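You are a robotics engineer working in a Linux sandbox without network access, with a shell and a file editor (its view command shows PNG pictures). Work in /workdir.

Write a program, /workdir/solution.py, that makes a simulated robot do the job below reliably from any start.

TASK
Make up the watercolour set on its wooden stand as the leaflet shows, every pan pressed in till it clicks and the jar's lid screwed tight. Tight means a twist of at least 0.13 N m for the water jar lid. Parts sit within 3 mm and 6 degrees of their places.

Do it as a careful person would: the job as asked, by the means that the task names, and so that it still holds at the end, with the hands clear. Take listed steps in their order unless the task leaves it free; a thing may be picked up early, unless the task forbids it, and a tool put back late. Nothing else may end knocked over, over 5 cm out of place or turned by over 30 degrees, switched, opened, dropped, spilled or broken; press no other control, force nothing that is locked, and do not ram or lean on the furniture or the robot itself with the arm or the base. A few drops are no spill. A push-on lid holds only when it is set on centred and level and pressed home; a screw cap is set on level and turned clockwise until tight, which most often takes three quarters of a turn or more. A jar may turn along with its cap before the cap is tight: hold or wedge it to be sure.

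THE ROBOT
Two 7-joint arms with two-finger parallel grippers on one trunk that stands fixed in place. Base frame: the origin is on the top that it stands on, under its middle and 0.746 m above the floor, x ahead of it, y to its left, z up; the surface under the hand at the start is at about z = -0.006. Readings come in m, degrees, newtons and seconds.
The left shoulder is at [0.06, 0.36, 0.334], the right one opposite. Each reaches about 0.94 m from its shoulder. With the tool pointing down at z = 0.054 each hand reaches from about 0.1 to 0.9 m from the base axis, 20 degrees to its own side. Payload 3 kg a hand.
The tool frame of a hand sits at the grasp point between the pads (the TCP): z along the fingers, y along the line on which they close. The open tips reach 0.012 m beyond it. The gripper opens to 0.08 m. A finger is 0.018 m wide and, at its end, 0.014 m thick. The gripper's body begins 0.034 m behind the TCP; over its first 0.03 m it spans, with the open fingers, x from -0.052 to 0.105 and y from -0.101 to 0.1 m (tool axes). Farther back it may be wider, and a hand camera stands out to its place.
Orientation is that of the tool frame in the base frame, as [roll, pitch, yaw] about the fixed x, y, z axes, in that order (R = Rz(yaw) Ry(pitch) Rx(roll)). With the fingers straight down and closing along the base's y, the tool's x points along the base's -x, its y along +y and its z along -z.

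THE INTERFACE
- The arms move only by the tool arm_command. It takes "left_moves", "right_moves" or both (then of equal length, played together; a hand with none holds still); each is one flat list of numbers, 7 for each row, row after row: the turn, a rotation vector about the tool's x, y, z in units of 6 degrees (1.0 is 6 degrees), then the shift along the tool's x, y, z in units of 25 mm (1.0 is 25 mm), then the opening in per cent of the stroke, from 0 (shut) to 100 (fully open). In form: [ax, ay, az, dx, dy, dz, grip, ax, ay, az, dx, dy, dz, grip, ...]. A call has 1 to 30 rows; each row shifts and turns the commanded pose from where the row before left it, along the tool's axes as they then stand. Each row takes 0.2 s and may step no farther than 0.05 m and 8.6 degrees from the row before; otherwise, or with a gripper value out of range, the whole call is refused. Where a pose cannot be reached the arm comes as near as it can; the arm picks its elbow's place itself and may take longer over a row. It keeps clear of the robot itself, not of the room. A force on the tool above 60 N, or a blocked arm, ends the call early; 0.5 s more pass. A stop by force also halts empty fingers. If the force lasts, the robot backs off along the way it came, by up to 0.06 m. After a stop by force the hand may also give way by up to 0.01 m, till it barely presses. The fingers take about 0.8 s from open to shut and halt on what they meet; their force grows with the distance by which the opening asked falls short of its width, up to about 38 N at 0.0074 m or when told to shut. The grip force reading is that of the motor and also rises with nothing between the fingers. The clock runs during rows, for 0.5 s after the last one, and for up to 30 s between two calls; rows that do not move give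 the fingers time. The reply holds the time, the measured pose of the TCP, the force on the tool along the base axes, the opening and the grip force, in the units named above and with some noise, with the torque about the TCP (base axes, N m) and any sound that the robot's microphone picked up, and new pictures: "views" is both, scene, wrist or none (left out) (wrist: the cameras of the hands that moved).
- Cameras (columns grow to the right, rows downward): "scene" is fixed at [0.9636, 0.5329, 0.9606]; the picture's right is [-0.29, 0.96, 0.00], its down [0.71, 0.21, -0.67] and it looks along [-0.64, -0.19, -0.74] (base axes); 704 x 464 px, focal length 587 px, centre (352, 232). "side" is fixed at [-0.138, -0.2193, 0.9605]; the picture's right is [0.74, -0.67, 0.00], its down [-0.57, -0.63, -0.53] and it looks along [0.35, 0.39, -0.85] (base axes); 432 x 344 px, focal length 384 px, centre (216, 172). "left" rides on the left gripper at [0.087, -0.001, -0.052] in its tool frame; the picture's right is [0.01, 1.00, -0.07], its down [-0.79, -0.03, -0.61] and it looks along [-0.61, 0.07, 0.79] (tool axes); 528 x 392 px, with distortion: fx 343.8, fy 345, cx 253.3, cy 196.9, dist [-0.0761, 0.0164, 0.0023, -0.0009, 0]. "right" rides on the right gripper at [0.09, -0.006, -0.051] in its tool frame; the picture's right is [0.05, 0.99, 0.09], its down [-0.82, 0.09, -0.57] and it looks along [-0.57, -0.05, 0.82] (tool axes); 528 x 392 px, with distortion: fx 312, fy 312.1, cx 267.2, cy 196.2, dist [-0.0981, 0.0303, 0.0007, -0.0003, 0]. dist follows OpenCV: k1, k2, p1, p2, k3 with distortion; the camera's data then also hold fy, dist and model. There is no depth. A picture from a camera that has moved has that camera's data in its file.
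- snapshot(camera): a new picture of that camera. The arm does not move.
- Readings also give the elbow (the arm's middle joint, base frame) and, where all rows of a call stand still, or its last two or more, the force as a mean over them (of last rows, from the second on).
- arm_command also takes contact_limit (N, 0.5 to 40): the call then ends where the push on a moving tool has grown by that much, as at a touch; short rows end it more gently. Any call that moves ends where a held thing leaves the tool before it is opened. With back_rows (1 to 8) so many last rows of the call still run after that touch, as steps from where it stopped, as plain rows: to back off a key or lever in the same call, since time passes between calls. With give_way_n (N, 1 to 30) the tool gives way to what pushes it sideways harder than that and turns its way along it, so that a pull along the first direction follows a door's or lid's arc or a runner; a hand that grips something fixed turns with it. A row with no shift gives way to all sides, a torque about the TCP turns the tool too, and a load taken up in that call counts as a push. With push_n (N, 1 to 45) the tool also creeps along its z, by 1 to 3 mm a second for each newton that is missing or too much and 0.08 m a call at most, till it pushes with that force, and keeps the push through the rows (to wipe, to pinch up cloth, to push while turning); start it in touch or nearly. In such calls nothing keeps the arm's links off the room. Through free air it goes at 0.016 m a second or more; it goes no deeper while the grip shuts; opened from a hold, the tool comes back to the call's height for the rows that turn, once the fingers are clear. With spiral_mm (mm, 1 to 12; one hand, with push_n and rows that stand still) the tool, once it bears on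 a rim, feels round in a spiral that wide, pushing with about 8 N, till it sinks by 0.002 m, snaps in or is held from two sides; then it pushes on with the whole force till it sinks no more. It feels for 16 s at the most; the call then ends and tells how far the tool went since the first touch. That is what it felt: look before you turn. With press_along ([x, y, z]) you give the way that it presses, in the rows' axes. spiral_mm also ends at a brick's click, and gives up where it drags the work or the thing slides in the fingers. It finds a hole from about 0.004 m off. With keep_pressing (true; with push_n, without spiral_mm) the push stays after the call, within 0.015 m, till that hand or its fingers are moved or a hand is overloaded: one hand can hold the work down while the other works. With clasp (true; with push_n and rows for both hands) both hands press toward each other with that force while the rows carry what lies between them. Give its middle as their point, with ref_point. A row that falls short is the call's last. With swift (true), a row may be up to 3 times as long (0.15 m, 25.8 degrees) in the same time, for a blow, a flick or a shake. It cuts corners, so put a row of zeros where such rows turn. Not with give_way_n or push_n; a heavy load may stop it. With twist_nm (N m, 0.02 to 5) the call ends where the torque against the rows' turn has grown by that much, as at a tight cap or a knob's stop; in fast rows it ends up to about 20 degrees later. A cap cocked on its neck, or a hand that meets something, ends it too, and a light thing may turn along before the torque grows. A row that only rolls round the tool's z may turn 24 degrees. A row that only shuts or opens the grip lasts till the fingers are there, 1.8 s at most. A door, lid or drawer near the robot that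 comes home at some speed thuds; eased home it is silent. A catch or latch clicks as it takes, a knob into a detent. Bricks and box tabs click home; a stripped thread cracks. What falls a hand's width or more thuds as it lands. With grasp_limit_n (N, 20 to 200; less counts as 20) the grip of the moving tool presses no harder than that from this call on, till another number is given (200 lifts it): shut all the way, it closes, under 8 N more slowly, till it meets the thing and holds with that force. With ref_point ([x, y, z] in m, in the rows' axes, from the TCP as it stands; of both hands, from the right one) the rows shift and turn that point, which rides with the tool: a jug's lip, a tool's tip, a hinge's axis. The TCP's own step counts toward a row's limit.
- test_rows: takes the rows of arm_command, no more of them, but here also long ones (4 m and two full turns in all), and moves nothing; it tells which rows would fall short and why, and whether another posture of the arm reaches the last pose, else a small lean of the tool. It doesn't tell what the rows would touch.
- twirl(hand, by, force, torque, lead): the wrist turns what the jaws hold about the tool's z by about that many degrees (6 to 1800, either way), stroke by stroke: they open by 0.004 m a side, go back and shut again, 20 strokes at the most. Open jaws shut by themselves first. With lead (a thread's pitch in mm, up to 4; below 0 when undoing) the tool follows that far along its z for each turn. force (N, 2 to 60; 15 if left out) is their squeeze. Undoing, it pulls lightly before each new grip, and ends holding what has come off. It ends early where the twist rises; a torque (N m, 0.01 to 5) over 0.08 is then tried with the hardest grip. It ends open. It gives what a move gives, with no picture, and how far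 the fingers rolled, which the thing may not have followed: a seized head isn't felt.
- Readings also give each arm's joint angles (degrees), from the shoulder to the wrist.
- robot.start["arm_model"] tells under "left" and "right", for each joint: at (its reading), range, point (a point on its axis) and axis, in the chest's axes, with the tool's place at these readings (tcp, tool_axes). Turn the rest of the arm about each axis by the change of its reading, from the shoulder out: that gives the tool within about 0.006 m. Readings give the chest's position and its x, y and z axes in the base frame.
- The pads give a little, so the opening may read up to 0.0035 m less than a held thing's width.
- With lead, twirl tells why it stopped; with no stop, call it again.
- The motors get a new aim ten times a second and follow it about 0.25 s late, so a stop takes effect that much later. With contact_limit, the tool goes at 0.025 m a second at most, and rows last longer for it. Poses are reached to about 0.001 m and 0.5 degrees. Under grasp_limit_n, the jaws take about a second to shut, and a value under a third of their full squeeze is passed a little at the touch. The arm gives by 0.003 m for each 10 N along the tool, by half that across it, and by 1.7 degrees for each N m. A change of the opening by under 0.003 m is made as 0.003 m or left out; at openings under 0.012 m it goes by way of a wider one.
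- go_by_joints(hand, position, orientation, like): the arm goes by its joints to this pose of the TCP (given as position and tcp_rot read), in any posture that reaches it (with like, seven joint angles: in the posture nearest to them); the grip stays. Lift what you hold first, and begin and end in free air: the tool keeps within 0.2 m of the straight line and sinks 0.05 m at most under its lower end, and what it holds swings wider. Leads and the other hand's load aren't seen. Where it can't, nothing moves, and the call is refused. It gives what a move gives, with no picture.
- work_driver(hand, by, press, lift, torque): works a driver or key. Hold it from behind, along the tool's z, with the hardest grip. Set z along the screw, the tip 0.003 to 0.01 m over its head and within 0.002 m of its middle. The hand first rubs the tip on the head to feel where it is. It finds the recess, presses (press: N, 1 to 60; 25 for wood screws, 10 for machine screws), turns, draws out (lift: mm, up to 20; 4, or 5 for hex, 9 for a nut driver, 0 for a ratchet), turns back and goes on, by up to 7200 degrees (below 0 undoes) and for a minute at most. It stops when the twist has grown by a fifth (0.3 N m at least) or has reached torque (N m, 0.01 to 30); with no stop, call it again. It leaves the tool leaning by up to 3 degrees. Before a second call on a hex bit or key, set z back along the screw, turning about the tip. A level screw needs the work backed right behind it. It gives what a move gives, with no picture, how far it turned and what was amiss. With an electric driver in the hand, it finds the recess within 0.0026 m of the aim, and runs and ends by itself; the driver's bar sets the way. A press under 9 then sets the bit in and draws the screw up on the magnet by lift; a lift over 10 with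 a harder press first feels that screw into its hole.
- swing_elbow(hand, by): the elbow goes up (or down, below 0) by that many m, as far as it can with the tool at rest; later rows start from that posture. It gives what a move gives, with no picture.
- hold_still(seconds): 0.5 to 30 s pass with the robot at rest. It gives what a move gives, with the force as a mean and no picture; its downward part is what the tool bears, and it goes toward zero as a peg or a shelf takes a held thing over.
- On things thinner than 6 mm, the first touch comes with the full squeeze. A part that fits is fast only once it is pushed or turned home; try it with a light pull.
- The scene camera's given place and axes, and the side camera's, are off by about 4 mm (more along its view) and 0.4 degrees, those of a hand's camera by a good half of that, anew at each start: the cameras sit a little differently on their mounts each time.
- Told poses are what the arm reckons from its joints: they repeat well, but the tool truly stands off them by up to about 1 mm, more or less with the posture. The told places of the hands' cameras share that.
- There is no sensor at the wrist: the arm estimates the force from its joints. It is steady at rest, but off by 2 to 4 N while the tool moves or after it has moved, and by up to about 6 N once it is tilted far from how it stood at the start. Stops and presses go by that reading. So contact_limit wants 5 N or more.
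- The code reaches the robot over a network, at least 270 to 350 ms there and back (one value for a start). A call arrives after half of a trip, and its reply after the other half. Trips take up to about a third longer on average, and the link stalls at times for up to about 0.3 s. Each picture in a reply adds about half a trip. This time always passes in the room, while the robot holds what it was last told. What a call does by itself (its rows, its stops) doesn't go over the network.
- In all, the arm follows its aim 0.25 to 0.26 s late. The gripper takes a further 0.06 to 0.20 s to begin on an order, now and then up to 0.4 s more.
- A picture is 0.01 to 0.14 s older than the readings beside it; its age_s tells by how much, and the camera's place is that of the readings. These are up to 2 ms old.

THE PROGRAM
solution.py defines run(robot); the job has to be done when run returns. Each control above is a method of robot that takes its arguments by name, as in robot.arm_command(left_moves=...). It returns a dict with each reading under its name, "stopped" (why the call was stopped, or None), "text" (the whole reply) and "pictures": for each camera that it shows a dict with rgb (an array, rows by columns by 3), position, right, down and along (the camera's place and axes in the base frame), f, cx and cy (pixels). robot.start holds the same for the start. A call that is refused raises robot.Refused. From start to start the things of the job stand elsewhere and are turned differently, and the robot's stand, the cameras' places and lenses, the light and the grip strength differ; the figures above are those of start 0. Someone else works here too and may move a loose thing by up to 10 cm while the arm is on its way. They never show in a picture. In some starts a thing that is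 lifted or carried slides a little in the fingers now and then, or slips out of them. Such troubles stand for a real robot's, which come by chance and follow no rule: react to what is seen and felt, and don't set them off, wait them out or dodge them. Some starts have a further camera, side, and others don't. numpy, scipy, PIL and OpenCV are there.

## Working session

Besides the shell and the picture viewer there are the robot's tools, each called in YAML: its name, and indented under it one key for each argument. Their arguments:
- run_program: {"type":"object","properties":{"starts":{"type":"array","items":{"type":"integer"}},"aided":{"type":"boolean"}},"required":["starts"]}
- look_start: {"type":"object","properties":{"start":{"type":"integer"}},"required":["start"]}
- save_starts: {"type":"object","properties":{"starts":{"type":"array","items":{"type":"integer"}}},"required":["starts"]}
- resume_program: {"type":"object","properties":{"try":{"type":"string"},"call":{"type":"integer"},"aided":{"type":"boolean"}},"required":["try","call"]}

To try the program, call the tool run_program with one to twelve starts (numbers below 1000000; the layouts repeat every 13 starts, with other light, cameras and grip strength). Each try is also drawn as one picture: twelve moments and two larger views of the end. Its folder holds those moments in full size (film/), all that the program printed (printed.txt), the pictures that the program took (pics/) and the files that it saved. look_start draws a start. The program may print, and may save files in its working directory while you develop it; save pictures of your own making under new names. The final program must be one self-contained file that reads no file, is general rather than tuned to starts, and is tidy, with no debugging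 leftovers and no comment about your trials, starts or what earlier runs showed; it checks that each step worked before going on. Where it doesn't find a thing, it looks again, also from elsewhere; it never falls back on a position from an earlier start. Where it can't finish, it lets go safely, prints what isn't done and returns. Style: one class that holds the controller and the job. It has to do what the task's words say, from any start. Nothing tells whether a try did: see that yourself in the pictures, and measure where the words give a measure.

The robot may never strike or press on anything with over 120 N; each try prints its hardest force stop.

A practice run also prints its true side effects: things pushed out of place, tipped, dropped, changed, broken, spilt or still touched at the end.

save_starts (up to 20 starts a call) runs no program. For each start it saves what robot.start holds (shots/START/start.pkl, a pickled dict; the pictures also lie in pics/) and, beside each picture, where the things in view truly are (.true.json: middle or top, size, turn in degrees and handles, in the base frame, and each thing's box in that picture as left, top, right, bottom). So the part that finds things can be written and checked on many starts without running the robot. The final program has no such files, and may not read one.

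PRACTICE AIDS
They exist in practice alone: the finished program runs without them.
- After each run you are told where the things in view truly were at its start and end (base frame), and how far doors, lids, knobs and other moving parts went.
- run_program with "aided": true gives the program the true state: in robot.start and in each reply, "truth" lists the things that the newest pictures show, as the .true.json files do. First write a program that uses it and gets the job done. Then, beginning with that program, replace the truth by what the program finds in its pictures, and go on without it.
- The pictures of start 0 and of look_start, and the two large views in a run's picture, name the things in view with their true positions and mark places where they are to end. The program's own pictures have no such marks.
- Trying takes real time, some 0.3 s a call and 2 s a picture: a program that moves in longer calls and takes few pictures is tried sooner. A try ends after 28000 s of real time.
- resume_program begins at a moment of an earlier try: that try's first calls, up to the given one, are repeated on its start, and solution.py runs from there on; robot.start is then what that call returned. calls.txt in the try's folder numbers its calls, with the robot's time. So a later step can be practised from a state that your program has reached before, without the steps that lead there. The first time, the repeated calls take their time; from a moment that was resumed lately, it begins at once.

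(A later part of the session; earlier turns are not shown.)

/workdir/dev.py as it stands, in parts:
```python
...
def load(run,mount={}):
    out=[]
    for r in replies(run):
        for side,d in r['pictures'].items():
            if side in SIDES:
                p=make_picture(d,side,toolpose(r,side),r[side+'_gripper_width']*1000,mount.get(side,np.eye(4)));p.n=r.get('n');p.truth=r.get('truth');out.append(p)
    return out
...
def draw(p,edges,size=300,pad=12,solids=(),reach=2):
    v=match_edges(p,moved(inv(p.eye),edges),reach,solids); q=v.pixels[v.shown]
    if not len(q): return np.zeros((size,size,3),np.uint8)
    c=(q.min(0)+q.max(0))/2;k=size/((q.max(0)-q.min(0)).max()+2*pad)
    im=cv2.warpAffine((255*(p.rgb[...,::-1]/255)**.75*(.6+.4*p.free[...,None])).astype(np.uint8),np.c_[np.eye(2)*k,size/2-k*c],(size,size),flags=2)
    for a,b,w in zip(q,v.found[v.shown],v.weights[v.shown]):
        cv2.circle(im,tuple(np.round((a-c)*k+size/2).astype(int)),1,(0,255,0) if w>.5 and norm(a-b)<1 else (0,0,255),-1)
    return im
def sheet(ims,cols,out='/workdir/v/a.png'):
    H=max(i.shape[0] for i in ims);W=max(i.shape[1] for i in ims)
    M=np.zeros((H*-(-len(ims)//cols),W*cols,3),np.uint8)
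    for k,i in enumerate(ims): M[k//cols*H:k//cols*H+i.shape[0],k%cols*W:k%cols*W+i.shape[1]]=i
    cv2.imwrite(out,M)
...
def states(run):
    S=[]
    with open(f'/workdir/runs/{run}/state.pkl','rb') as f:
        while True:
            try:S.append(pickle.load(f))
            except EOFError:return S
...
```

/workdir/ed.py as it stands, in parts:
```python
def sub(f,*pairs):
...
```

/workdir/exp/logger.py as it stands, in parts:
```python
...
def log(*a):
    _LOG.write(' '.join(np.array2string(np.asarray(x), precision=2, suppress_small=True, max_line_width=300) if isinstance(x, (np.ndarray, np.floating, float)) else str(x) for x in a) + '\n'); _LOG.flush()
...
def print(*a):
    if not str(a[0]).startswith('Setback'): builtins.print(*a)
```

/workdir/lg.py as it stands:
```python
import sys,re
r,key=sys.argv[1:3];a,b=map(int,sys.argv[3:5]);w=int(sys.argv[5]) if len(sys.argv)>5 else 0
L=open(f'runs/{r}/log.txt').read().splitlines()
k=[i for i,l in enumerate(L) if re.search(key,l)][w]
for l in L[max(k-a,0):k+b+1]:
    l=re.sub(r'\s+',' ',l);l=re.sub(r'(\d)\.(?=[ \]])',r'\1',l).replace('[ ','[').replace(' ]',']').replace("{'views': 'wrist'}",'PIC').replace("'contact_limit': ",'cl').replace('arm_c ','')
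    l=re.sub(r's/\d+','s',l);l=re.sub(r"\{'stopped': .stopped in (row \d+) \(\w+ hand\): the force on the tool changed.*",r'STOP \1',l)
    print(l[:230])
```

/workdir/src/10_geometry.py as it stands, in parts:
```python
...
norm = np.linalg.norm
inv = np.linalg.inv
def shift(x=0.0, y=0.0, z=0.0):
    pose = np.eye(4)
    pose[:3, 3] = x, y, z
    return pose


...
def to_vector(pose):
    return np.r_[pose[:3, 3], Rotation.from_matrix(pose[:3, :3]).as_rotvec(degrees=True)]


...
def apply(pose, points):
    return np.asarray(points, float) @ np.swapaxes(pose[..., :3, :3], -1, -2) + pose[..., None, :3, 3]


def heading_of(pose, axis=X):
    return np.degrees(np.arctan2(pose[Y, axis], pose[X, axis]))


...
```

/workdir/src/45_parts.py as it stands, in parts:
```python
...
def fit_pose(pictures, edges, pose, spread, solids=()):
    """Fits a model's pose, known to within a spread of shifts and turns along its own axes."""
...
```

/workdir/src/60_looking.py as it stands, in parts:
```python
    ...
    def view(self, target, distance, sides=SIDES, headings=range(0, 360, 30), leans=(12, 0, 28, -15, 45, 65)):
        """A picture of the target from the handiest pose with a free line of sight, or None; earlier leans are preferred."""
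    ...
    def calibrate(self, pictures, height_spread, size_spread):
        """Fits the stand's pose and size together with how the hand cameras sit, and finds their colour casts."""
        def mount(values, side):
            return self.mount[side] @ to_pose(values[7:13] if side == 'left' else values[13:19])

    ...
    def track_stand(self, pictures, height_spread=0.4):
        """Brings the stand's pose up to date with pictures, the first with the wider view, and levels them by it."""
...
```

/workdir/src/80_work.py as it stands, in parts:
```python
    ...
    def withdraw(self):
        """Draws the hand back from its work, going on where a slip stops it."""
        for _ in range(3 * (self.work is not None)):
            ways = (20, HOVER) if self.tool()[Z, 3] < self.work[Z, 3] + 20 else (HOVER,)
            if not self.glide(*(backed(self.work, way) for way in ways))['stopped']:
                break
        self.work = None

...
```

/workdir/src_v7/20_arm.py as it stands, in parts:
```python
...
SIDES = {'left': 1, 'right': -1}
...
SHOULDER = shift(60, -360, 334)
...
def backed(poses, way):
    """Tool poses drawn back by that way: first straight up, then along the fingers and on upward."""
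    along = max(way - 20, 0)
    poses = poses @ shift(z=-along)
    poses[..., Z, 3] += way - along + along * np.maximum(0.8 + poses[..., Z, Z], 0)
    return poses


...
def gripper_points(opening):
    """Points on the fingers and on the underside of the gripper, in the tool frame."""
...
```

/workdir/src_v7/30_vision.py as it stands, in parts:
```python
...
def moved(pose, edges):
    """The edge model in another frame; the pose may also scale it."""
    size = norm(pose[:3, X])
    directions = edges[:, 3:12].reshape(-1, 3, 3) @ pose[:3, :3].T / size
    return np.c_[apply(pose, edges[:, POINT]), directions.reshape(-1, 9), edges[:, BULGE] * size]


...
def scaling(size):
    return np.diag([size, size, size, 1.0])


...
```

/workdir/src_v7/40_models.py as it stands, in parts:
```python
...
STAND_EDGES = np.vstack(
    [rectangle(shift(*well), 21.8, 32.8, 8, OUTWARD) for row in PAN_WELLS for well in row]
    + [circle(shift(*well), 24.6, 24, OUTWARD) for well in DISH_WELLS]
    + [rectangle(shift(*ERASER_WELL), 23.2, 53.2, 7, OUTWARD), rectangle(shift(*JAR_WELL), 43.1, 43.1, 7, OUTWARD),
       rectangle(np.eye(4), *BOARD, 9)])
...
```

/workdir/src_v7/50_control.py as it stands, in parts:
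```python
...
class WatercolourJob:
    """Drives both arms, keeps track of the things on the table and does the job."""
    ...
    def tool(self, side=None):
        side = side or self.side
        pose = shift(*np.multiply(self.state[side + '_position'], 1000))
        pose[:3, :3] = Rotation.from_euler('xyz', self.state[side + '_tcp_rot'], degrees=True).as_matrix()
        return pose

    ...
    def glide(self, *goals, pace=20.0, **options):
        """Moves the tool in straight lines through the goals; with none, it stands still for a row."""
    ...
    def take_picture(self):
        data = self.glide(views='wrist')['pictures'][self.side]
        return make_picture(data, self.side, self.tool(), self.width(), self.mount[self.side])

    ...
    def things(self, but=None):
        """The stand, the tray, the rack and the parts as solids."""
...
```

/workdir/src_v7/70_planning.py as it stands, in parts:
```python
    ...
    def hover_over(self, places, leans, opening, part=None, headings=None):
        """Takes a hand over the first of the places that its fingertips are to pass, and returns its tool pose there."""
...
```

View /workdir/v/a.png

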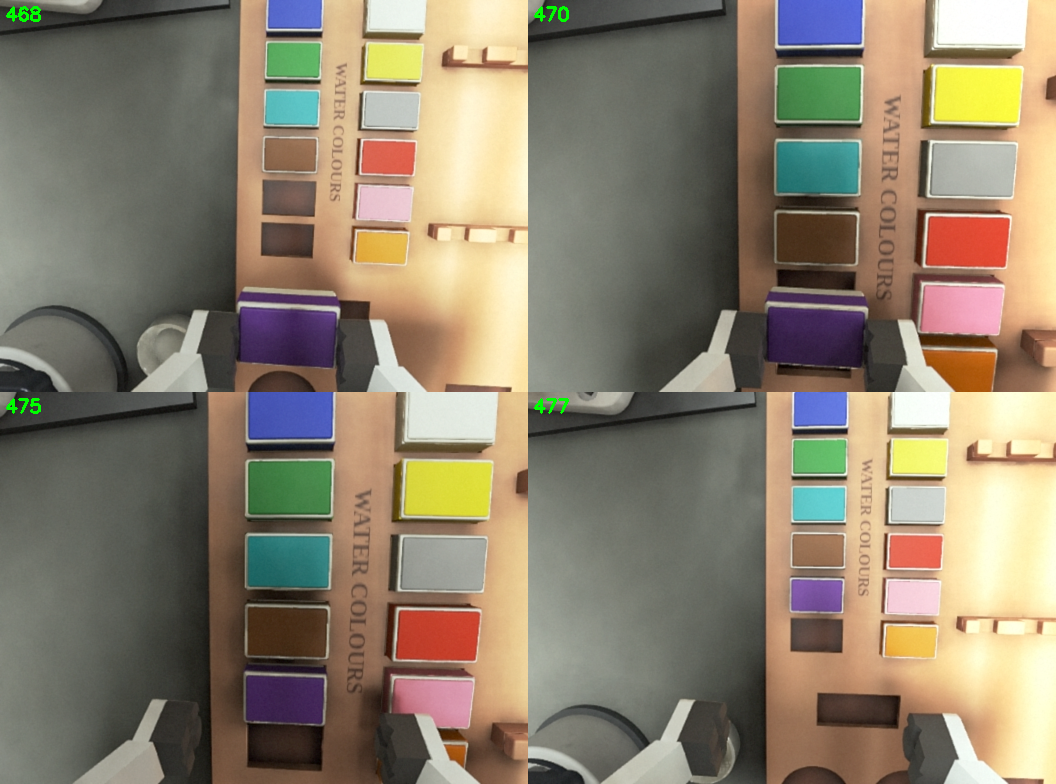

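```bash
cd /workdir && cat src/40* src/45* dev.py
```

```text
# ---------------------------------------------------------------- the set, at its nominal size

# The stand's frame lies in the middle of its top face: x toward the dishes' end, y toward the brush rests.
BOARD, BOARD_HEIGHT, WELL_DEPTH = (310, 200), 17.0, 5.0
PAN_WELLS = [[(-132 + 26.5 * i, y) for i in range(6)] for y in (-12, -68)]  # in the order of the leaflet's steps
PAN_ORDER = [1, 5, 0, 2, 3, 4, *range(6, 12)]  # the two by the rests are held by their long sides, so they go in first
ERASER_WELL, DISH_WELLS, JAR_WELL = (50, -40), [(116, -67), (116, -5)], (116, 63)
NOTCHES, NOTCH_FLOOR = [(-60, 82.5), (-60, 57), (-60, 31.5)], 8.0
RESTS, REST_HALF, REST_GRIP = [(-110, 57.2, 7), (-10, 57.2, 7)], (4, 38.8, 7), (-10, 44, 3)
STAND_EDGES = np.vstack(
    [rectangle(shift(*well), 21.8, 32.8, 8, OUTWARD) for row in PAN_WELLS for well in row]
    + [circle(shift(*well), 24.6, 24, OUTWARD) for well in DISH_WELLS]
    + [rectangle(shift(*ERASER_WELL), 23.2, 53.2, 7, OUTWARD), rectangle(shift(*JAR_WELL), 43.1, 43.1, 7, OUTWARD),
       rectangle(np.eye(4), *BOARD, 9)])
TRAY_FLOOR, RACK_FLOOR = 7.0, 15.0
CLICK_DEPTH = 1.7  # how far a pan sinks as it clicks
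LID_FLOOR, LID_TRAVEL, LID_PITCH = 36.2, 5.5, 3.0  # where the lid meets the thread, and how it goes down from there
TABLE_TINT = (0.97, 1.0, 1.03)

# The easel's frame lies on the table under the middle of the leaflet's lower edge.
EASEL_DEPTH = 230.0
SHEET_SIZE, SHEET = (411, 294), shift(z=6) @ turn(X, 60) @ shift(y=147)
PLAN = SHEET @ shift(123.3, -84.8) @ scaling(134 / BOARD[X])  # the stand's frame in the drawing "from above"
PLAN_EDGES = rectangle(np.eye(4), *BOARD, 15, OUTWARD)
EASEL_EDGES = np.vstack([rectangle(SHEET, *SHEET_SIZE, 15), moved(PLAN, PLAN_EDGES)])


def spots(xs, ys, z):
    return np.array([(x, y, z) for x in xs for y in ys], float)


def find_stand(pictures):
    """The stand's pose and its size against the nominal one, or None."""
    guesses = []
    for picture in pictures:
        eye = picture.eye
        plane = shift(*(eye[:3, 3] + eye[:3, Z] * (BOARD_HEIGHT - 5 - eye[Z, 3]) / eye[Z, Z]))
        for size in (0.95, 1.0, 1.05, 1.1):
            outline = moved(scaling(size), STAND_EDGES[1::4])
            guesses += [(score, pose, size, picture)
                        for score, pose in scan(picture, outline, plane, (330, 330), 4, range(0, 360, 3), 1)]
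    for _, pose, size, picture in sorted(guesses, key=lambda guess: -guess[0])[:6]:
        for shown, spread, reaches in (([picture], [6, 6, 0.1, 0, 0, 2, 0.03], (6, 4, 2)),
                                       (pictures, [6, 6, 8, 0, 0, 2, 0.03], (5, 4, 3))):
            fit = fit_edges(shown, lambda v, p: moved(inv(p.eye) @ pose @ to_pose(v) @ scaling(size + v[6]), STAND_EDGES),
                            spread, reaches)
            pose, size = pose @ to_pose(fit.values), size + fit.values[6]
            if len(shown) == 1 and fit.quality < 0.65:
                break
        else:
            return pose, size
    return None


def find_easel(pictures, stand, table):
    """The easel's pose (with its size), looked for behind the stand by the leaflet's white margin, or None."""
    margin, beyond = (rectangle(SHEET, SHEET_SIZE[X] + more, SHEET_SIZE[Y] + more, 45)[:, POINT] for more in (-16, 20))
    beyond = np.vstack([beyond[beyond[:, Z] < 200], apply(PLAN, spots((-145, 30, 80), (-40, 15), 0))])
    behind = shift(z=table - stand[Z, 3]) @ stand
    places = np.concatenate([behind @ shift(x, y) @ turn(Z, np.arange(-27, 28, 3))
                             for x in range(-220, 201, 12) for y in range(100, 370, 10)])

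    def whiteness(points):
        total, count = 0, 3
        for picture in pictures:
            pixels = project(picture, points)
            total += lookup((np.clip(picture.rgb.min(2) / 200, 0, 1) - 0.7) * picture.free, pixels).sum(1)
            count += is_free(picture, pixels).sum(1)
        return total / count

    fits = []
    for size in (0.88, 0.95, 1.02, 1.09, 1.16):
        guesses = places @ scaling(size)
        for pose in guesses[np.argsort(whiteness(apply(guesses, beyond)) - whiteness(apply(guesses, margin)))[:4]]:
            fit = fit_edges(pictures, lambda v, p: moved(inv(p.eye) @ pose @ to_pose(v) @ scaling(1 + v[6]), EASEL_EDGES),
                            [10, 10, 1, 0.3, 0, 3, 0.03], (12, 8, 5, 3, 2))
            fits.append((fit.quality, pose @ to_pose(fit.values) @ scaling(1 + fit.values[6])))
    quality, pose = max(fits, key=lambda fit: fit[0])
    return pose if quality > 0.4 else None


# ---------------------------------------------------------------- the loose parts

SQUARELY, ALL_ROUND = range(0, 360, 90), range(0, 360, 18)
LEANS = (0, 12, -12, 24, 36, -24, 47, -32, 53, 60, 70)


def make_hold(tips, headings, leans=LEANS, cost=0.0, width=None, roll=0, short=0.0):
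    """A way to hold a part: with the fingertips at that height, at any of the headings and leans.

    Width is that of a place narrower than the part; short is how far above its seat the part may be let go.
    """
    return Record(tips=tips, turns=[(heading, lean) for lean in leans for heading in headings],
                  cost=cost, width=width, roll=roll, short=short)


def make_kind(name, extent, outline, foot, edges, paint, symmetry, holds, floor=0.0):
    """A kind of part, described standing on z = 0 and kept in a frame at its middle.

    Its top's outline and its foot serve to find it, the edges to locate it from close by and the paint spots to
    tell its colour. It is the same again after a turn by symmetry, and it starts on a floor that high above the table.
    """
    middle = shift(z=-extent[Z] / 2)
    return Record(name=name, half=np.divide(extent, 2), outline=moved(middle, outline), paint=apply(middle, paint),
                  contour=moved(middle, np.vstack([outline] + foot)), edges=moved(middle, np.vstack(edges)),
                  symmetry=symmetry, round=symmetry < 90, long=extent[X] > 100, holds=holds, floor=floor,
                  ends=np.zeros((0, 3)), fallen=False, colour=None)


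def make_stick(name, profile, paint_end):
    """A pencil or brush along x, with a profile of (x, radius) pairs; it is painted from its butt to paint_end."""
    (butt, butt_radius), shape = profile[0], shaft(4.5, profile, 2)
    shape = shape[(shape[:, X] > paint_end) | (np.arange(len(shape)) % 6 < 2)]
    ends = np.array([(butt, 0, butt_radius + 4), (paint_end, 0, 8.7)])
    rims = [edge(end - (0, 1.7, 0), end + (0, 1.7, 0), count) for end, count in zip(ends, (6, 12))]
    holds = [make_hold(0.5, (0, 180), LEANS[:5], abs(roll) / 10, roll=roll, short=abs(roll) / 8)
             for roll in (0, 8, -8, 15, -15, 20, -20)]
    kind = make_kind(name, (184, 9, 9), np.vstack([edge((-75, y, 4.5), (75, y, 4.5), 16) for y in (-4.5, 4.5)]), [],
                     [shape] + rims, spots(np.arange(butt + 2, paint_end - 1, 2.5), (-1.5, 1.5), 4.5), 360, holds, RACK_FLOOR)
    kind.ends = ends - kind.half * UP
    return kind


def make_fallen(name, extent, symmetry, marks=(), paint_xs=(-4, 0, 4), neck=0.0, colour=None):
    """A box-shaped part that has fallen on its head or on its side, with its top and any neck toward x."""
    length, width, height = np.subtract(extent, (neck, 0, 0))
    top = rectangle(shift(-neck / 2, z=height), length, width, 3, ANY, SKYLINE)
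    foot = rectangle(shift(-neck / 2, z=0.5), length, width, 4, ANY, OUTWARD)
    sides = moved(shift(-neck / 2), posts(length, width, 2, height - 2, int(height / 7)))
    kind = make_kind(name, extent, top, [foot], [top, foot, sides, *marks], spots(paint_xs, np.arange(-2, 3) * width / 6, height),
                     symmetry, [make_hold(height / 3, SQUARELY, LEANS[:9])])
    kind.fallen, kind.colour = True, colour
    return kind


SKYLINE = (-0.9, 0, 0.44)  # the facing of a top edge that only shows against the background
PAN_SHELL = [rectangle(shift(z=13.6), 21.3, 32.4, 2.5, INWARD), rectangle(shift(z=0.8), 21, 32, 4, ANY, OUTWARD),
             posts(21, 32, 2, 12, 2)]
PAN_PAINT = [rectangle(shift(z=14.2), 18.6, 29.8, 4, OUTWARD, (0.7, 0, 0.7)),
             rectangle(shift(z=5.3), 21.3, 32.4, 4, DOWN, OUTWARD)]
PAN, PALE_PAN = (make_kind(
    'pan', (21, 32, 14.5), rectangle(shift(z=14), 20, 31, 4, ANY, SKYLINE),
    [rectangle(shift(z=5.3), 21.3, 32.4, 4, ANY, OUTWARD)], edges,
    spots((-6, 0, 6), range(-10, 11, 5), 14.3), 180, [make_hold(6.5, SQUARELY), make_hold(10.5, (90, 270), cost=3, short=4.5)],
    TRAY_FLOOR) for edges in (PAN_SHELL + PAN_PAINT, PAN_SHELL))
ERASER = make_kind(
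    'eraser', (22, 52, 16), rectangle(shift(z=15.3), 21.5, 51.5, 4), [],
    [rectangle(shift(z=15.3), 21.5, 51.5, 3), rectangle(shift(z=0.8), 22, 52, 4, ANY, OUTWARD), posts(21.5, 51.5, 2, 14, 2)],
    spots((-6, 0, 6), range(-21, 22, 7), 16), 180, [make_hold(6.5, SQUARELY)])
DISH = make_kind(
    'dish', (48.2, 48.2, 18), circle(shift(z=17.6), 24.2, 40, INWARD), [],
    [circle(shift(z=17.6), 24, 48), circle(shift(z=17.8), 20.9, 36, OUTWARD, OUTWARD),
     circle(shift(z=0.5), 23.1, 36, ANY, OUTWARD)],
    spots(range(-14, 15, 7), range(-14, 15, 7), 17), 18, [make_hold(7, ALL_ROUND)])
JAR = make_kind(
    'jar', (42.2, 42.2, 45), rectangle(shift(z=34.7), 42.2, 42.2, 5, ANY, SKYLINE),
    [rectangle(shift(z=0.5), 42, 42, 5, ANY, OUTWARD), circle(shift(z=45), 12.6, 20, OUTWARD)],
    [rectangle(shift(z=34.7), 42.2, 42.2, 5), circle(shift(z=45), 16, 24, INWARD), circle(shift(z=45), 12.6, 24, OUTWARD),
     rectangle(shift(z=0.5), 42, 42, 5, ANY, OUTWARD), posts(42, 42, 2, 33, 4)],
    np.vstack([spots((-16, 16), (-16, 16), 35), circle(shift(z=42), 16, 12)[:, POINT]]), 90,
    [make_hold(18, SQUARELY), make_hold(36.5, ALL_ROUND, cost=2, width=32)])
LID = make_kind(
    'lid', (40, 40, 12.3), circle(shift(z=12.3), 19.6, 36, ANY, SKYLINE), [circle(shift(z=0.3), 19.9, 36, DOWN, OUTWARD)],
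    [circle(shift(z=12.3), 19.6, 60, ANY, SKYLINE), circle(shift(z=0.3), 19.9, 60, DOWN, OUTWARD)],
    spots(range(-12, 13, 6), range(-12, 13, 6), 12.3), 18, [make_hold(2.5, ALL_ROUND)])
PENCIL = make_stick('pencil', [(-84, 4.4), (66, 4.4), (87, 0.4)], 66)
WASH_BRUSH = make_stick('wash brush', [(-88, 2.6), (-62, 4.5), (55, 4.5), (74, 3.5), (81, 4.4), (95, 0.5)], 54.3)
ROUND_BRUSH = make_stick('round brush', [(-88, 2.6), (-62, 4.4), (55, 4.4), (74, 2.5), (80, 2.9), (94, 0.5)], 54.3)
FALLEN = [
    *(make_fallen('pan', (14, width, height), 360, [edge((-1.7, -width / 2, height), (-1.7, width / 2, height), 8, INWARD)],
                  (0.6, 2, 3.4)) for width, height in ((32.2, 21.2), (21.2, 32.2))),
    make_fallen('pan', (21, 32, 14.5), 180, colour='white'),
    make_fallen('eraser', (16, 52, 22), 180), make_fallen('eraser', (16, 22, 52), 180),
    make_fallen('jar', (45, 42.2, 42.2), 360, [shaft(21.1, [(13, 16), (22.5, 16)], 1.5),
                                              circle(shift(22.5, z=21.1) @ turn(Y, 90), 16, 36, ANY, OUTWARD)], (-16, -5, 6), 10.3)]

COLOURS = {
    'white': (205, 204, 198), 'yellow': (205, 182, 25), 'orange': (215, 105, 30), 'red': (175, 28, 34),
    'pink': (212, 135, 175), 'green': (35, 135, 45), 'blue': (30, 55, 165), 'grey': (130, 130, 134),
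    'purple': (98, 45, 150), 'brown': (105, 56, 36), 'teal': (20, 142, 140), 'black': (32, 32, 35),
    'pale pink': (205, 165, 155), 'light blue': (140, 175, 190)}
PRINTED = {  # the pans' colours on the leaflet, against a brightness of 100 for the wood around them
    'white': (201, 189, 171), 'yellow': (201, 141, 29), 'orange': (203, 74, 34), 'red': (151, 27, 39),
    'pink': (203, 87, 117), 'green': (35, 83, 30), 'blue': (32, 48, 127), 'grey': (91, 87, 83),
    'purple': (68, 38, 100), 'brown': (78, 38, 30), 'teal': (28, 105, 93), 'black': (28, 25, 23)}
STICKS = {'yellow': PENCIL, 'blue': WASH_BRUSH, 'red': ROUND_BRUSH}


def resized(kind, size):
    changes = {name: moved(scaling(size), getattr(kind, name)) for name in ('outline', 'contour', 'edges')}
    changes.update({name: getattr(kind, name) * size for name in ('half', 'paint', 'ends', 'floor')})
    return Record(**{**vars(kind), **changes})


def fit_pose(pictures, edges, pose, spread, solids=()):
    """Fits a model's pose, known to within a spread of shifts and turns along its own axes."""
    distance = min(norm(picture.eye[:3, 3] - pose[:3, 3]) for picture in pictures)
    reach = int(min(900 * max(spread[:3]) / distance, 60)) + 4
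    fit = fit_edges(pictures, lambda v, p: moved(inv(p.eye) @ pose @ to_pose(v), edges), spread, (reach, 2, 2), solids, True)
    fit.pose = pose @ to_pose(fit.values)
    return fit


def tints_at(picture, points):
    """The colours at the points less their brightness, and which of them show."""
    pixels = project(picture, points)
    colours = lookup(picture.rgb, pixels) + 10
    return colours / colours.mean(-1, keepdims=True) - 1, is_free(picture, pixels)


def line_up(picture, kind, pose):
    """A stick's pose, shifted along it so that its paint begins and ends where the picture shows it to."""
    steps, score = np.arange(-30, 30.1, 0.25), 0
    tints, shown = tints_at(picture, apply(pose, kind.paint))
    paint = np.median(np.vstack([tints[shown], (1e-3, 0, 0)]), 0)
    for end, inward in zip(kind.ends, (1, -1)):
        tints, shown = tints_at(picture, apply(pose, end + spots(steps, (-1.5, 0, 1.5), 0)).reshape(-1, 3, 3))
        painted = np.clip((tints @ paint - 3 * norm(np.cross(tints, paint), axis=2)) / (0.85 * paint @ paint), 0, 1)
        score += inward * gaussian_filter1d(painted.mean(1), 7, order=1) * minimum_filter1d(shown.all(1), 21)
    return pose @ shift(steps[((score + 0.01) * np.exp(-(steps / 35) ** 2)).argmax()])


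def locate(pictures, kind, pose, solids, tilt):
    """Fits a part's pose as lying level, or a stick's at its slope, unless a tilt of about that much fits clearly better."""
    if kind.long:
        fit, spread = fit_pose(pictures, kind.edges, pose, (4, 3, 0, 0, 0, 2), solids), (3, 3, 8, 0, tilt / 2, 2)
        lined_up = fit_pose(pictures, kind.edges, line_up(pictures[0], kind, fit.pose), (0.2, 1, 0, 0, 0, 1), solids)
        if lined_up.quality > fit.quality - 0.12:
            fit = lined_up
    else:
        level = shift(*pose[:3, 3]) @ turn(Z, heading_of(pose))
        fit, spread = fit_pose(pictures, kind.edges, level, (3, 3, 2, 0, 0, 4), solids), (2, 2, 2.5, tilt, tilt, 3)
    for start in [fit.pose] + [pose] * int(tilt_of(pose) > 1):
        if tilt and fit.quality < 0.9:
            tilted = fit_pose(pictures, kind.edges, start, spread, solids)
            if tilted.quality > fit.quality + 0.06 and (kind.long or tilt_of(tilted.pose) > 4):
                fit = tilted
    return fit


def slide_along(picture, kind, pose):
    """A stick's pose, either way round and shifted along it, at which its outline and its paint best meet the picture."""
    poses = np.array([pose @ flip @ shift(x) for flip in turn(Z, [0, 180]) for x in range(-44, 45, 2)])
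    view = match_edges(picture, np.vstack([moved(inv(picture.eye) @ pose, kind.edges) for pose in poses]), 1.3, ())
    outlined = np.where(view.shown, view.weights, 0.7).reshape(len(poses), -1)
    tints, shown = tints_at(picture, apply(poses, kind.paint))
    paint = np.median(tints, (0, 1))
    painted = np.where(shown, np.clip(tints @ paint / (0.8 * paint @ paint + 0.01), 0, 1), 0.7)
    return poses[(outlined.mean(1) + 1.5 * painted.reshape(len(poses), -1, 2).max(2).mean(1)).argmax()]


def footprint(kind):
    return spots(np.linspace(-1, 1, 21), np.linspace(-1, 1, 7), 0) * kind.half


def overlap(kind, pose, other):
    return norm((inv(pose) @ other)[:2, 3] / kind.half[:2]) < 1.6


def sightings(picture, kind, floor, count):
    """The poses at which the picture shows something like the kind's outline on a floor of that height."""
    eye, top = picture.eye, kind.outline[0, Z]
    distance = (floor + kind.half[Z] + top - eye[Z, 3]) / eye[Z, Z]
    plane = shift(*(eye[:3, 3] + eye[:3, Z] * distance)) @ turn(Z, heading_of(eye))
    angles = [0] if kind.round else np.arange(0, 180 if kind.long else kind.symmetry, min(6, 0.4 * distance / kind.half.max()))
    peaks = scan(picture, kind.outline, plane, (0.85 * distance, 0.7 * distance), distance / 280, angles, 10 * count)
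    poses = [pose @ shift(z=-top) for _, pose in peaks]
    if not kind.long:
        return [pose @ flip for pose in poses[:count] for flip in turn(Z, range(0, kind.symmetry, 180))]
    poses = [pose for i, pose in enumerate(poses) if not any(overlap(kind, other, pose) for other in poses[:i])]
    fits = [fit_pose([picture], shaft(0, [(-55, 4.5), (55, 4.5)], 6), pose, (0, 3, 0, 0, 0, 2)) for pose in poses[:count]]
    return [slide_along(picture, kind, fit.pose) for fit in fits if fit.quality > 0.5]


def misfit(colours, paint, light, doubt):
    """How unlike a paint most of the colours are, allowing for sheen and for a light that is only roughly known."""
    if not len(colours):
        return np.inf
    gain, sheen, hue = (grid.reshape(-1, 1) for grid in np.meshgrid(
        np.geomspace(0.25, 2.2, 30), np.linspace(0, 150, 11), np.radians(range(-15, 16, 5))))
    tints = Rotation.from_rotvec(hue * np.full(3, 3 ** -0.5)).apply(paint).clip(0)
    looks = np.minimum(np.hypot(gain * tints, sheen), 255)
    costs = (((colours[:, None] - looks) / (6 + 0.04 * looks.max(1, keepdims=True))) ** 2).sum(2)
    costs += ((np.log(gain / light) / doubt) ** 2 + (sheen / gain / 50) ** 2 + (hue / 0.12) ** 2).ravel()
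    return np.percentile(costs.min(1), 70)


import glob,pickle,json
exec(''.join(open(f).read() for f in sorted(glob.glob('/workdir/src/*.py'))))
def replies(run):
    out=[]
    with open(f'/workdir/runs/{run}/shots.pkl','rb') as f:
        while True:
            try: r=pickle.load(f)
            except EOFError: return out
            out+=r if isinstance(r,list) else [r]
def toolpose(r,side):
    P=shift(*np.multiply(r[side+'_position'],1000));P[:3,:3]=Rotation.from_euler('xyz',r[side+'_tcp_rot'],degrees=True).as_matrix();return P
def load(run,mount={}):
    out=[]
    for r in replies(run):
        for side,d in r['pictures'].items():
            if side in SIDES:
                p=make_picture(d,side,toolpose(r,side),r[side+'_gripper_width']*1000,mount.get(side,np.eye(4)));p.n=r.get('n');p.truth=r.get('truth');out.append(p)
    return out
def truth(i):
    T={}
    for j in(i%13,i%13+13):
      for f in glob.glob(f'/workdir/shots/{j}/pics/*.true.json'):
        for t in json.load(open(f))['things']:
            T[(t['name'],tuple(np.round(t['centre'],2)) if 'dish' in t['name'] else 0)]=t
    return list(T.values())
def draw(p,edges,size=300,pad=12,solids=(),reach=2):
    v=match_edges(p,moved(inv(p.eye),edges),reach,solids); q=v.pixels[v.shown]
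    if not len(q): return np.zeros((size,size,3),np.uint8)
    c=(q.min(0)+q.max(0))/2;k=size/((q.max(0)-q.min(0)).max()+2*pad)
    im=cv2.warpAffine((255*(p.rgb[...,::-1]/255)**.75*(.6+.4*p.free[...,None])).astype(np.uint8),np.c_[np.eye(2)*k,size/2-k*c],(size,size),flags=2)
    for a,b,w in zip(q,v.found[v.shown],v.weights[v.shown]):
        cv2.circle(im,tuple(np.round((a-c)*k+size/2).astype(int)),1,(0,255,0) if w>.5 and norm(a-b)<1 else (0,0,255),-1)
    return im
def sheet(ims,cols,out='/workdir/v/a.png'):
    H=max(i.shape[0] for i in ims);W=max(i.shape[1] for i in ims)
    M=np.zeros((H*-(-len(ims)//cols),W*cols,3),np.uint8)
    for k,i in enumerate(ims): M[k//cols*H:k//cols*H+i.shape[0],k%cols*W:k%cols*W+i.shape[1]]=i
    cv2.imwrite(out,M)
np.set_printoptions(precision=2,suppress=True,linewidth=200)
def log(*a): print(*a)
def job(run,k=-1):
    """offline job object from a dumped state"""
    S=[]
    with open(f'/workdir/runs/{run}/state.pkl','rb') as f:
        while True:
            try:S.append(pickle.load(f))
            except EOFError:break
    j=WatercolourJob.__new__(WatercolourJob);j.__dict__.update(S[k]);return j
def pic_before(r,P,key,which=0):
    n=open(f'/workdir/runs/{r}/log.txt').readlines()
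    k=[i for i,l in enumerate(n) if key in l][which];k=int([l for l in n[:k] if l.startswith('  #') and 'wrist' in l][-1].split()[0][1:]);return [p for p in P if p.n==k][0]
import re
def states(run):
    S=[]
    with open(f'/workdir/runs/{run}/state.pkl','rb') as f:
        while True:
            try:S.append(pickle.load(f))
            except EOFError:return S
def events(run,key):
    """for each log line matching key: job state before it, the line, and the pictures taken so far"""
    S=states(run);P={p.n:p for p in load(run,S[-1]['mount'])};pics=[]
    for l in open(f'/workdir/runs/{run}/log.txt'):
        if l.startswith('  #') and 'wrist' in l and int(l.split()[0][1:]) in P: pics.append(P[int(l.split()[0][1:])])
        if re.search(key,l):
            j=WatercolourJob.__new__(WatercolourJob);j.__dict__.update(pickle.loads(pickle.dumps([s for s in S if s['n']<pics[-1].n][-1])))
            yield j,l,pics[:]
```

```bash
cd /workdir && cat > t20.py <<'E'
from dev import *
import sys
r=sys.argv[1];S=states(r);P={p.n:p for p in load(r,S[-1]['mount'])}
ims=[]
for n in map(int,sys.argv[2:]):
    j=WatercolourJob.__new__(WatercolourJob);j.__dict__.update(pickle.loads(pickle.dumps([s for s in S if s['n']<n][-1])))
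    p=P[n];edges=moved(scaling(j.size),STAND_EDGES);solids=j.things()[1:]
    print(n,j.stand[:3,3],heading_of(j.stand),j.size,to_vector(j.mount['left']),to_vector(j.mount['right']))
    for sp in ((3,3,.4,0,0,1),(3,3,.4,.4,.4,1)):
        fit=fit_pose([p],edges,j.stand,sp,solids);print(fit.quality,fit.count,fit.values)
        ims.append(draw(p,moved(fit.pose,edges),560,solids=solids))
sheet(ims,2)
E
python t20.py 038_start231 468 477; grep -n "calib\|felt" runs/038_start231/log.txt; grep -n "STAND AG" runs/038_start231/log.txt
```

```text
468 [258.31 100.15  17.3 ] -94.91541662645292 1.039427270928765 [ 0.1   1.87 -4.29  0.01 -0.27  0.64] [-0.77 -0.05 -9.01  0.08  0.04  0.05]
0.47114238 115 [-0.95 -0.66 -0.43  0.    0.   -0.45]
0.5867275 123 [-0.91 -0.64 -1.14 -0.27  1.72 -0.65]
477 [258.31 100.15  17.3 ] -94.91541662645292 1.039427270928765 [ 0.1   1.87 -4.29  0.01 -0.27  0.64] [-0.77 -0.05 -9.01  0.08  0.04  0.05]
0.39892125 145 [-2.29 -0.83 -0.48  0.    0.   -0.49]
0.6933743 138 [-0.83 -1.   -1.08  0.35  1.52 -0.7 ]
18:calib 1. [279.51 138.53  13.47] -95.86 1.0412 0.46 [ 1.68  1.53 -7.01  0.   -0.44  0.06] [ 0.53 -1.22 -6.01  0.05  0.18 -0.19] [1.04 1.04 0.92] [1.02 1.07 0.91]
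29:calib 1. [280.13 137.37  11.9 ] -95.98 1.0398 0.17 [ 1.68  1.53 -7.01  0.   -0.44  0.06] [-0.66 -2.7  -4.54  0.07  0.13 -0.1 ] [1.04 1.04 0.92] [1.03 1.07 0.9 ]
33:felt 17.34 11.9
35:calib 1. [280.52 137.35  17.29] -96.15 1.0395 1.03 [ 1.68  1.53 -7.01  0.   -0.44  0.06] [-0.77 -0.05 -9.01  0.08  0.04  0.05] [1.04 1.04 0.92] [1.03 1.07 0.9 ]
48:calib 1. [256.9  101.05  14.68] -95.08 1.0394 0.22 [ 0.4   2.15 -7.44  0.   -0.26  0.46] [-0.77 -0.05 -9.01  0.08  0.04  0.05] [1.04 1.04 0.92] [1.03 1.07 0.9 ]
52:felt 11.58 14.68
54:calib 1. [256.4  100.4   11.59] -95.25 1.0394 0.26 [ 0.1   1.87 -4.29  0.01 -0.27  0.64] [-0.77 -0.05 -9.01  0.08  0.04  0.05] [1.04 1.04 0.92] [1.03 1.07 0.9 ]
41:  STAND AGAIN 0.99 371 [ 37.81 -19.43  -3.14  -0.08  -0.09   1.47]
```

```bash
cd /workdir && python lg.py 038_start231 'felt 17' 14 22 | cut -c1-200; grep -n "  stand " runs/038_start231/log.txt | head -30 | cut -c1-100; grep -h "felt" runs/03[5-8]*/log.txt | awk '{printf "%.1f ", $2-$3}'
```

```text
easel [0.31 204.63 -18.55] 10.06 0.98
 #18 46s go_by r [274 161.1 186.4] [-180 -25 -134] F [1 -2 1] w 79.9 q [61 26 5 102 6 75 17] dq 2 
 #19 47s r [274 160.7 186.7] [180 -25 -134] F [1 -2 1] w 79.9 PIC 
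 stand 1 377 [-0.86 0.43 -0.27 0.05 0.03 -0.04]
 #20 50s go_by r [267.4 182.4 122.8] [-180 0 -54] F [2 -1 -2] w 79.9 q [64 23 5 121 -3 36 -55] dq 2 
 #21 51s r [267.5 182.2 122.6] [-180 0 -54] F [2 -1 -2] w 79.9 PIC 
 stand 0.99 282 [2.81 -0.95 0.67 0 0.03 -0.02]
 #22 55s go_by r [238 88 123.2] [-180 0 -174] F [0 -2 -0] w 79.9 q [75 11 -6 141 2 28 61] dq 2 
 #23 56s r [238 88 123.1] [-180 0 -174] F [0 -2 -0] w 79.9 PIC 
 stand 1 364 [-2.46 1.12 -0.25 0.02 -0.01 0.07]
calib 1 [280.13 137.37 11.9] -95.98 1.0398 0.17 [1.68 1.53 -7.01 0 -0.44 0.06] [-0.66 -2.7 -4.54 0.07 0.13 -0.1] [1.04 1.04 0.92] [1.03 1.07 0.9]
 #24 58s go_by r [300.6 90.5 123.8] [180 -0 174] F [-1 -1 -0] w 79.9 q [74 14 -12 135 6 31 63] dq 1 
 #25 60s r [299.5 87.7 29.5] [-180 0 174] F [-3 -8 0] w 0 
 #26 62s r [299.6 87.6 29.5] [-179 -0 174] F [-2 -6 3] w 0 {cl6} STOP row 3
felt 17.34 11.9
 #27 64s r [301.7 90.9 124.1] [179 0 174] F [1 -2 -1] w 0 
calib 1 [280.52 137.35 17.29] -96.15 1.0395 1.03 [1.68 1.53 -7.01 0 -0.44 0.06] [-0.77 -0.05 -9.01 0.08 0.04 0.05] [1.04 1.04 0.92] [1.03 1.07 0.9]
 #28 67s go_by r [538.8 -343.2 452.4] [176 -1 170] F [-0 -1 -1] w 0 q [3 -15 -2 117 3 78 10] dq 0 
 #29 70s go_by r [231.5 -656.4 509.7] [-180 0 165] F [0 -1 -2] w 0 q [-58 -38 -2 128 -1 90 -44] dq 2 
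 #30 74s go_by l [274.3 121 190.1] [180 -25 134] F [-2 0 1] w 79.9 q [42 -11 6 152 2 64 1] dq 2 
 #31 75s l [274.7 121.2 190.4] [180 -25 135] F [-2 0 1] w 79.9 PIC 
 stand 0.13 384 [2.4 -3.93 -1.7 0.33 -0.23 1.44]
 STAND AGAIN 0.99 371 [37.81 -19.43 -3.14 -0.08 -0.09 1.47]
 #32 79s go_by l [287.8 167 110.3] [-180 -35 -165] F [-1 -1 1] w 79.9 q [77 1 -48 157 30 54 19] dq 16 
 #33 80s l [287.6 166.9 110.3] [-180 -35 -166] F [-1 -2 1] w 79.9 PIC 
 stand 1 348 [0.36 -0.86 0.41 0.05 -0.14 0.02]
 #34 82s go_by l [224.5 42.6 123.7] [180 -12 75] F [-1 -1 1] w 79.9 q [70 -3 -6 158 -14 35 -29] dq 5 
 #35 84s l [224.6 42.6 123.7] [180 -12 75] F [-1 -1 1] w 79.9 PIC 
 stand 1 252 [-0.09 1.05 -0.68 -0.38 0.11 -0.11]
calib 1 [256.9 101.05 14.68] -95.08 1.0394 0.22 [0.4 2.15 -7.44 0 -0.26 0.46] [-0.77 -0.05 -9.01 0.08 0.04 0.05] [1.04 1.04 0.92] [1.03 1.07 0.9]
 #36 86s go_by l [278.5 53.9 126.8] [180 0 115] F [-2 0 1] w 79.9 q [51 -4 3 161 0 23 -11] dq 1 
 #37 88s l [277.9 54.1 33.3] [180 -0 115] F [-1 -0 2] w 0 
 #38 91s l [278.1 53.7 23.6] [180 -0 115] F [-1 1 2] w 0 {cl6} STOP row 14
felt 11.58 14.68
 #39 94s l [277.1 54.5 126.7] [180 0 115] F [-1 1 -0] w 0 
calib 1 [256.4 100.4 11.59] -95.25 1.0394 0.26 [0.1 1.87 -4.29 0.01 -0.27 0.64] [-0.77 -0.05 -9.01 0.08 0.04 0.05] [1.04 1.04 0.92] [1.03 1.07 0.9]
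 #40 96s go_by l [459.3 7.4 196.6] [180 10 172] F [-1 0 1] w 0 q [42 6 -0 136 -11 31 44] dq 3 
22:  stand 1. 377 [-0.86  0.43 -0.27  0.05  0.03 -0.04]
25:  stand 0.99 282 [ 2.81 -0.95  0.67  0.    0.03 -0.02]
28:  stand 1. 364 [-2.46  1.12 -0.25  0.02 -0.01  0.07]
40:  stand 0.13 384 [ 2.4  -3.93 -1.7   0.33 -0.23  1.44]
44:  stand 1. 348 [ 0.36 -0.86  0.41  0.05 -0.14  0.02]
47:  stand 1. 252 [-0.09  1.05 -0.68 -0.38  0.11 -0.11]
114:  stand 1. 279 [ 0.15 -0.59  0.05  0.01 -0.08 -0.  ]
117:  stand 0.79 493 [ 0.16 -0.01  0.06 -0.09 -0.18  0.05]
147:  stand 0.98 456 [ 0.38  0.21  0.59  0.02 -0.09 -0.06]
171:  stand 0.98 333 [-0.36  0.79 -0.27  0.11  0.05 -0.07]
174:  stand 0.82 528 [ 0.22 -0.05 -0.17  0.12  0.07 -0.  ]
183:  stand 0.95 500 [-0.07 -0.32 -0.06  0.04  0.1   0.03]
209:  stand 0.74 147 [-0.49  1.1   0.92 -0.49  1.36  0.56]
212:  stand 0.93 266 [ 1.16  0.02  0.6  -0.09 -0.03 -0.17]
227:  stand 0.98 239 [ 0.06  0.15  0.05 -0.07 -0.04  0.01]
253:  stand 1. 187 [ 1.24 -0.07 -0.55 -0.15  0.06 -0.  ]
256:  stand 0.99 330 [-0.01  0.1  -0.17 -0.17 -0.03  0.01]
265:  stand 0.99 300 [ 0.07 -0.03  0.02 -0.18 -0.01  0.  ]
320:  stand 0.69 312 [-2.09 -0.67 -2.62 -0.33  0.63 -0.56]
329:  stand 0.72 254 [-1.49  0.47  2.43 -0.65  0.46  0.43]
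333:  stand 1. 439 [ 0.96  0.63  2.6  -0.15 -0.1   0.18]
342:  stand 0.95 192 [ 0.24 -0.41 -0.12 -0.01 -0.07 -0.07]
345:  stand 0.94 335 [-0.03  0.1   0.08 -0.11 -0.03 -0.02]
354:  stand 0.98 304 [ 0.04 -0.03  0.21 -0.15 -0.06  0.01]
381:  stand 0.7 193 [-0.63 -1.   -1.52  1.36 -1.   -0.04]
384:  stand 0.88 341 [ 0.58 -0.56 -2.65 -0.08 -0.16 -0.28]
393:  stand 0.87 302 [-0.2   0.5  -0.16 -0.18  0.13 -0.01]
420:  stand 0.78 172 [ 0.22  3.92  1.76 -1.56  0.55  0.28]
423:  stand 0.94 278 [-0.26  0.04  0.3   0.17  0.04  0.07]
432:  stand 0.97 276 [-0.09 -0.08 -0.08 -0.05 -0.08  0.02]
0.4 0.4 1.1 0.9 1.4 1.6 0.0 -0.6 0.5 -0.1 -0.3 0.2 0.2 1.4 0.5 0.9 0.6 -1.3 0.6 -1.1 0.3 1.1 0.5 -0.3 0.8 0.3 -0.8 0.7 -0.0 -0.6 0.6 0.6 0.9 0.7 0.5 -2.1 0.6 0.1 -0.6 -0.4 -0.2 -1.1 0.1 1.2 5.4 -3.1 0.8 0.8 1.2 0.0 
```

View /workdir/v/a.png

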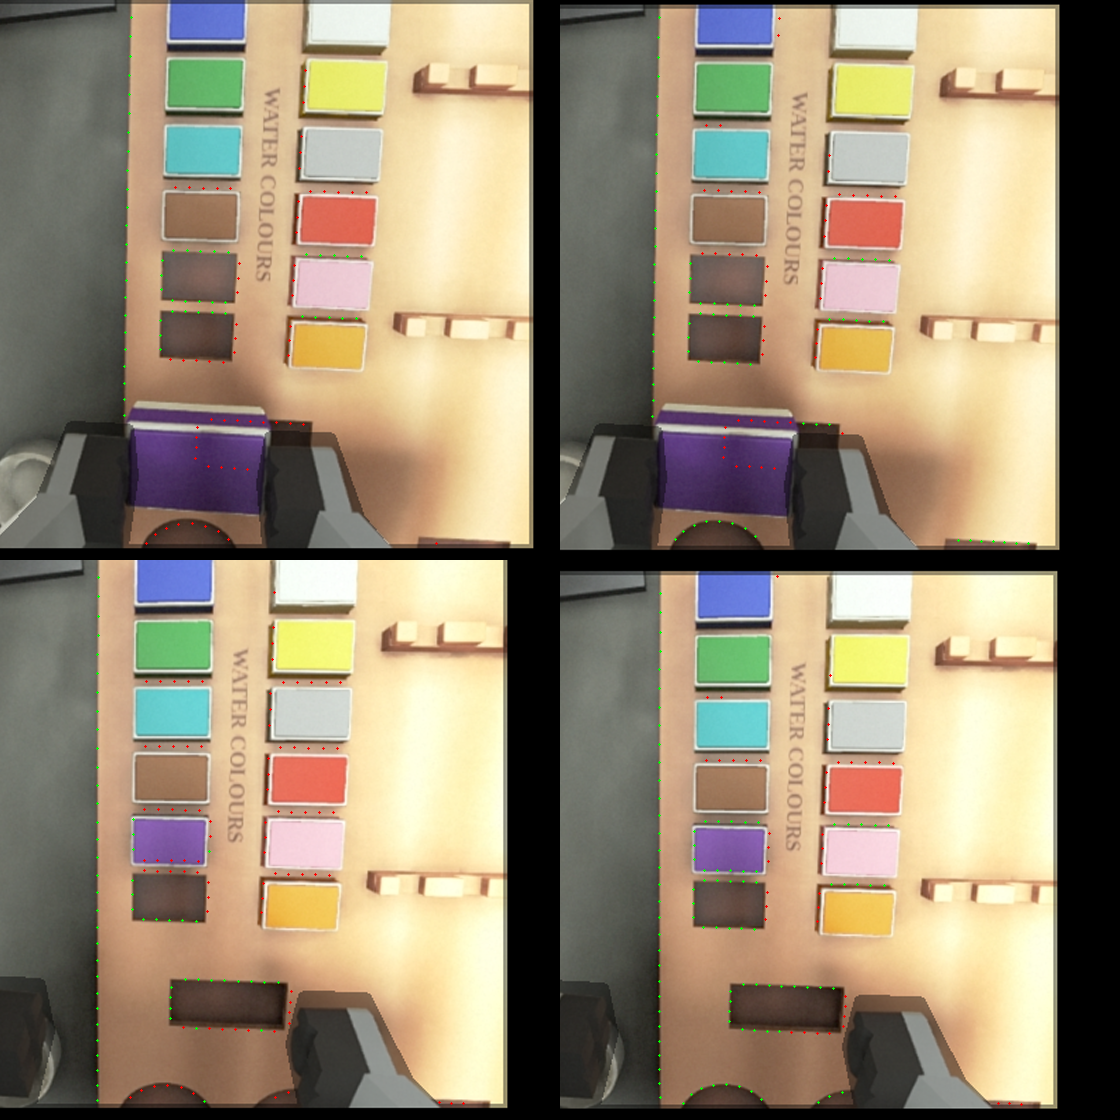

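```bash
cd /workdir && rm -rf src_v8 && cp -r src src_v8 && cat ed.py && cat > e1.py <<'E'
from ed import sub
sub('60', ('    def feel_stand(self):', '    def track_stand('), '''    def stand_stays(self, picture, height_spread=0.4):
        """Follows the stand in a picture, and tells whether it is still about where it was."""
        before = self.stand
        self.track_stand([picture], height_spread)
        return bool(norm(to_vector(inv(before) @ self.stand)) < 10)

    def feel_stand(self):
        """Corrects the stand's height by a touch of the shut fingers on a bare spot; tells whether the stand has stayed."""
        try:
            spot = self.hover_over([self.stand @ shift(45, 25)], [0], 0)
        except RuntimeError:
            return True
        if not self.stand_stays(self.take_picture()):
            return False
        self.work = spot
        self.glide(backed(spot, 20))
        self.glide(backed(spot, 7), pace=4, contact_limit=9)
        self.glide(backed(spot, -7), pace=1, contact_limit=6)
        height = apply(self.tool(), gripper_points(0))[:, Z].min()
        log('felt', height, self.stand[Z, 3])  #D
        self.withdraw()
        stayed = self.stand_stays(self.take_picture()) and abs(height - self.stand[Z, 3]) < 6
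        if stayed:
            self.stand[Z, 3] = height
        return stayed

    def measure_stand(self, side):
        """Calibrates a hand's camera on the stand from close by, and begins anew if the stand is moved meanwhile."""
        for _ in range(3):
            pictures = []
            outward = heading_of(shift(*self.stand[:3, 3] - SHOULDER[:3, 3] * [1, -SIDES[side], 1]), 3)
            for x, distance, swing, lean in ((0, 260, 0, 25), (-50, 190, 80, 0), (50, 190, -80, 0)):
                headings = outward + swing + np.array([0, -20, 20])
                picture = self.view((self.stand @ shift(x, -25))[:3, 3], distance, [side], headings, (lean, 12, 35, 50))
                if picture:
                    pictures = pictures * self.stand_stays(picture, 3) + [picture]
            if not pictures:
                return
            self.calibrate(pictures, 3, 0.005)
            if self.feel_stand():
                self.calibrate(pictures, 0.1, 0.001)
                return

''')
E
grep -n "sounds" src/*
```

```text
def sub(f,*pairs):
    import glob
    f=glob.glob(f'/workdir/src/{f}*')[0];s=open(f).read()
    for a,b in zip(pairs[::2],pairs[1::2]):
        if isinstance(a,tuple):
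            i=s.index(a[0]);k=s.index(a[1],i) if a[1] else len(s);s=s[:i]+b+s[k:]
        else:
            assert s.count(a)==1,(s.count(a),a);s=s.replace(a,b)
    open(f,'w').write(s)
src/50_control.py:29:        self.sounds = []
src/50_control.py:54:        self.sounds.append(str(reply.get('heard')))
src/80_work.py:134:        return any('snap' in sound or 'click' in sound for sound in self.sounds)
src/80_work.py:273:        self.sounds.clear()
```

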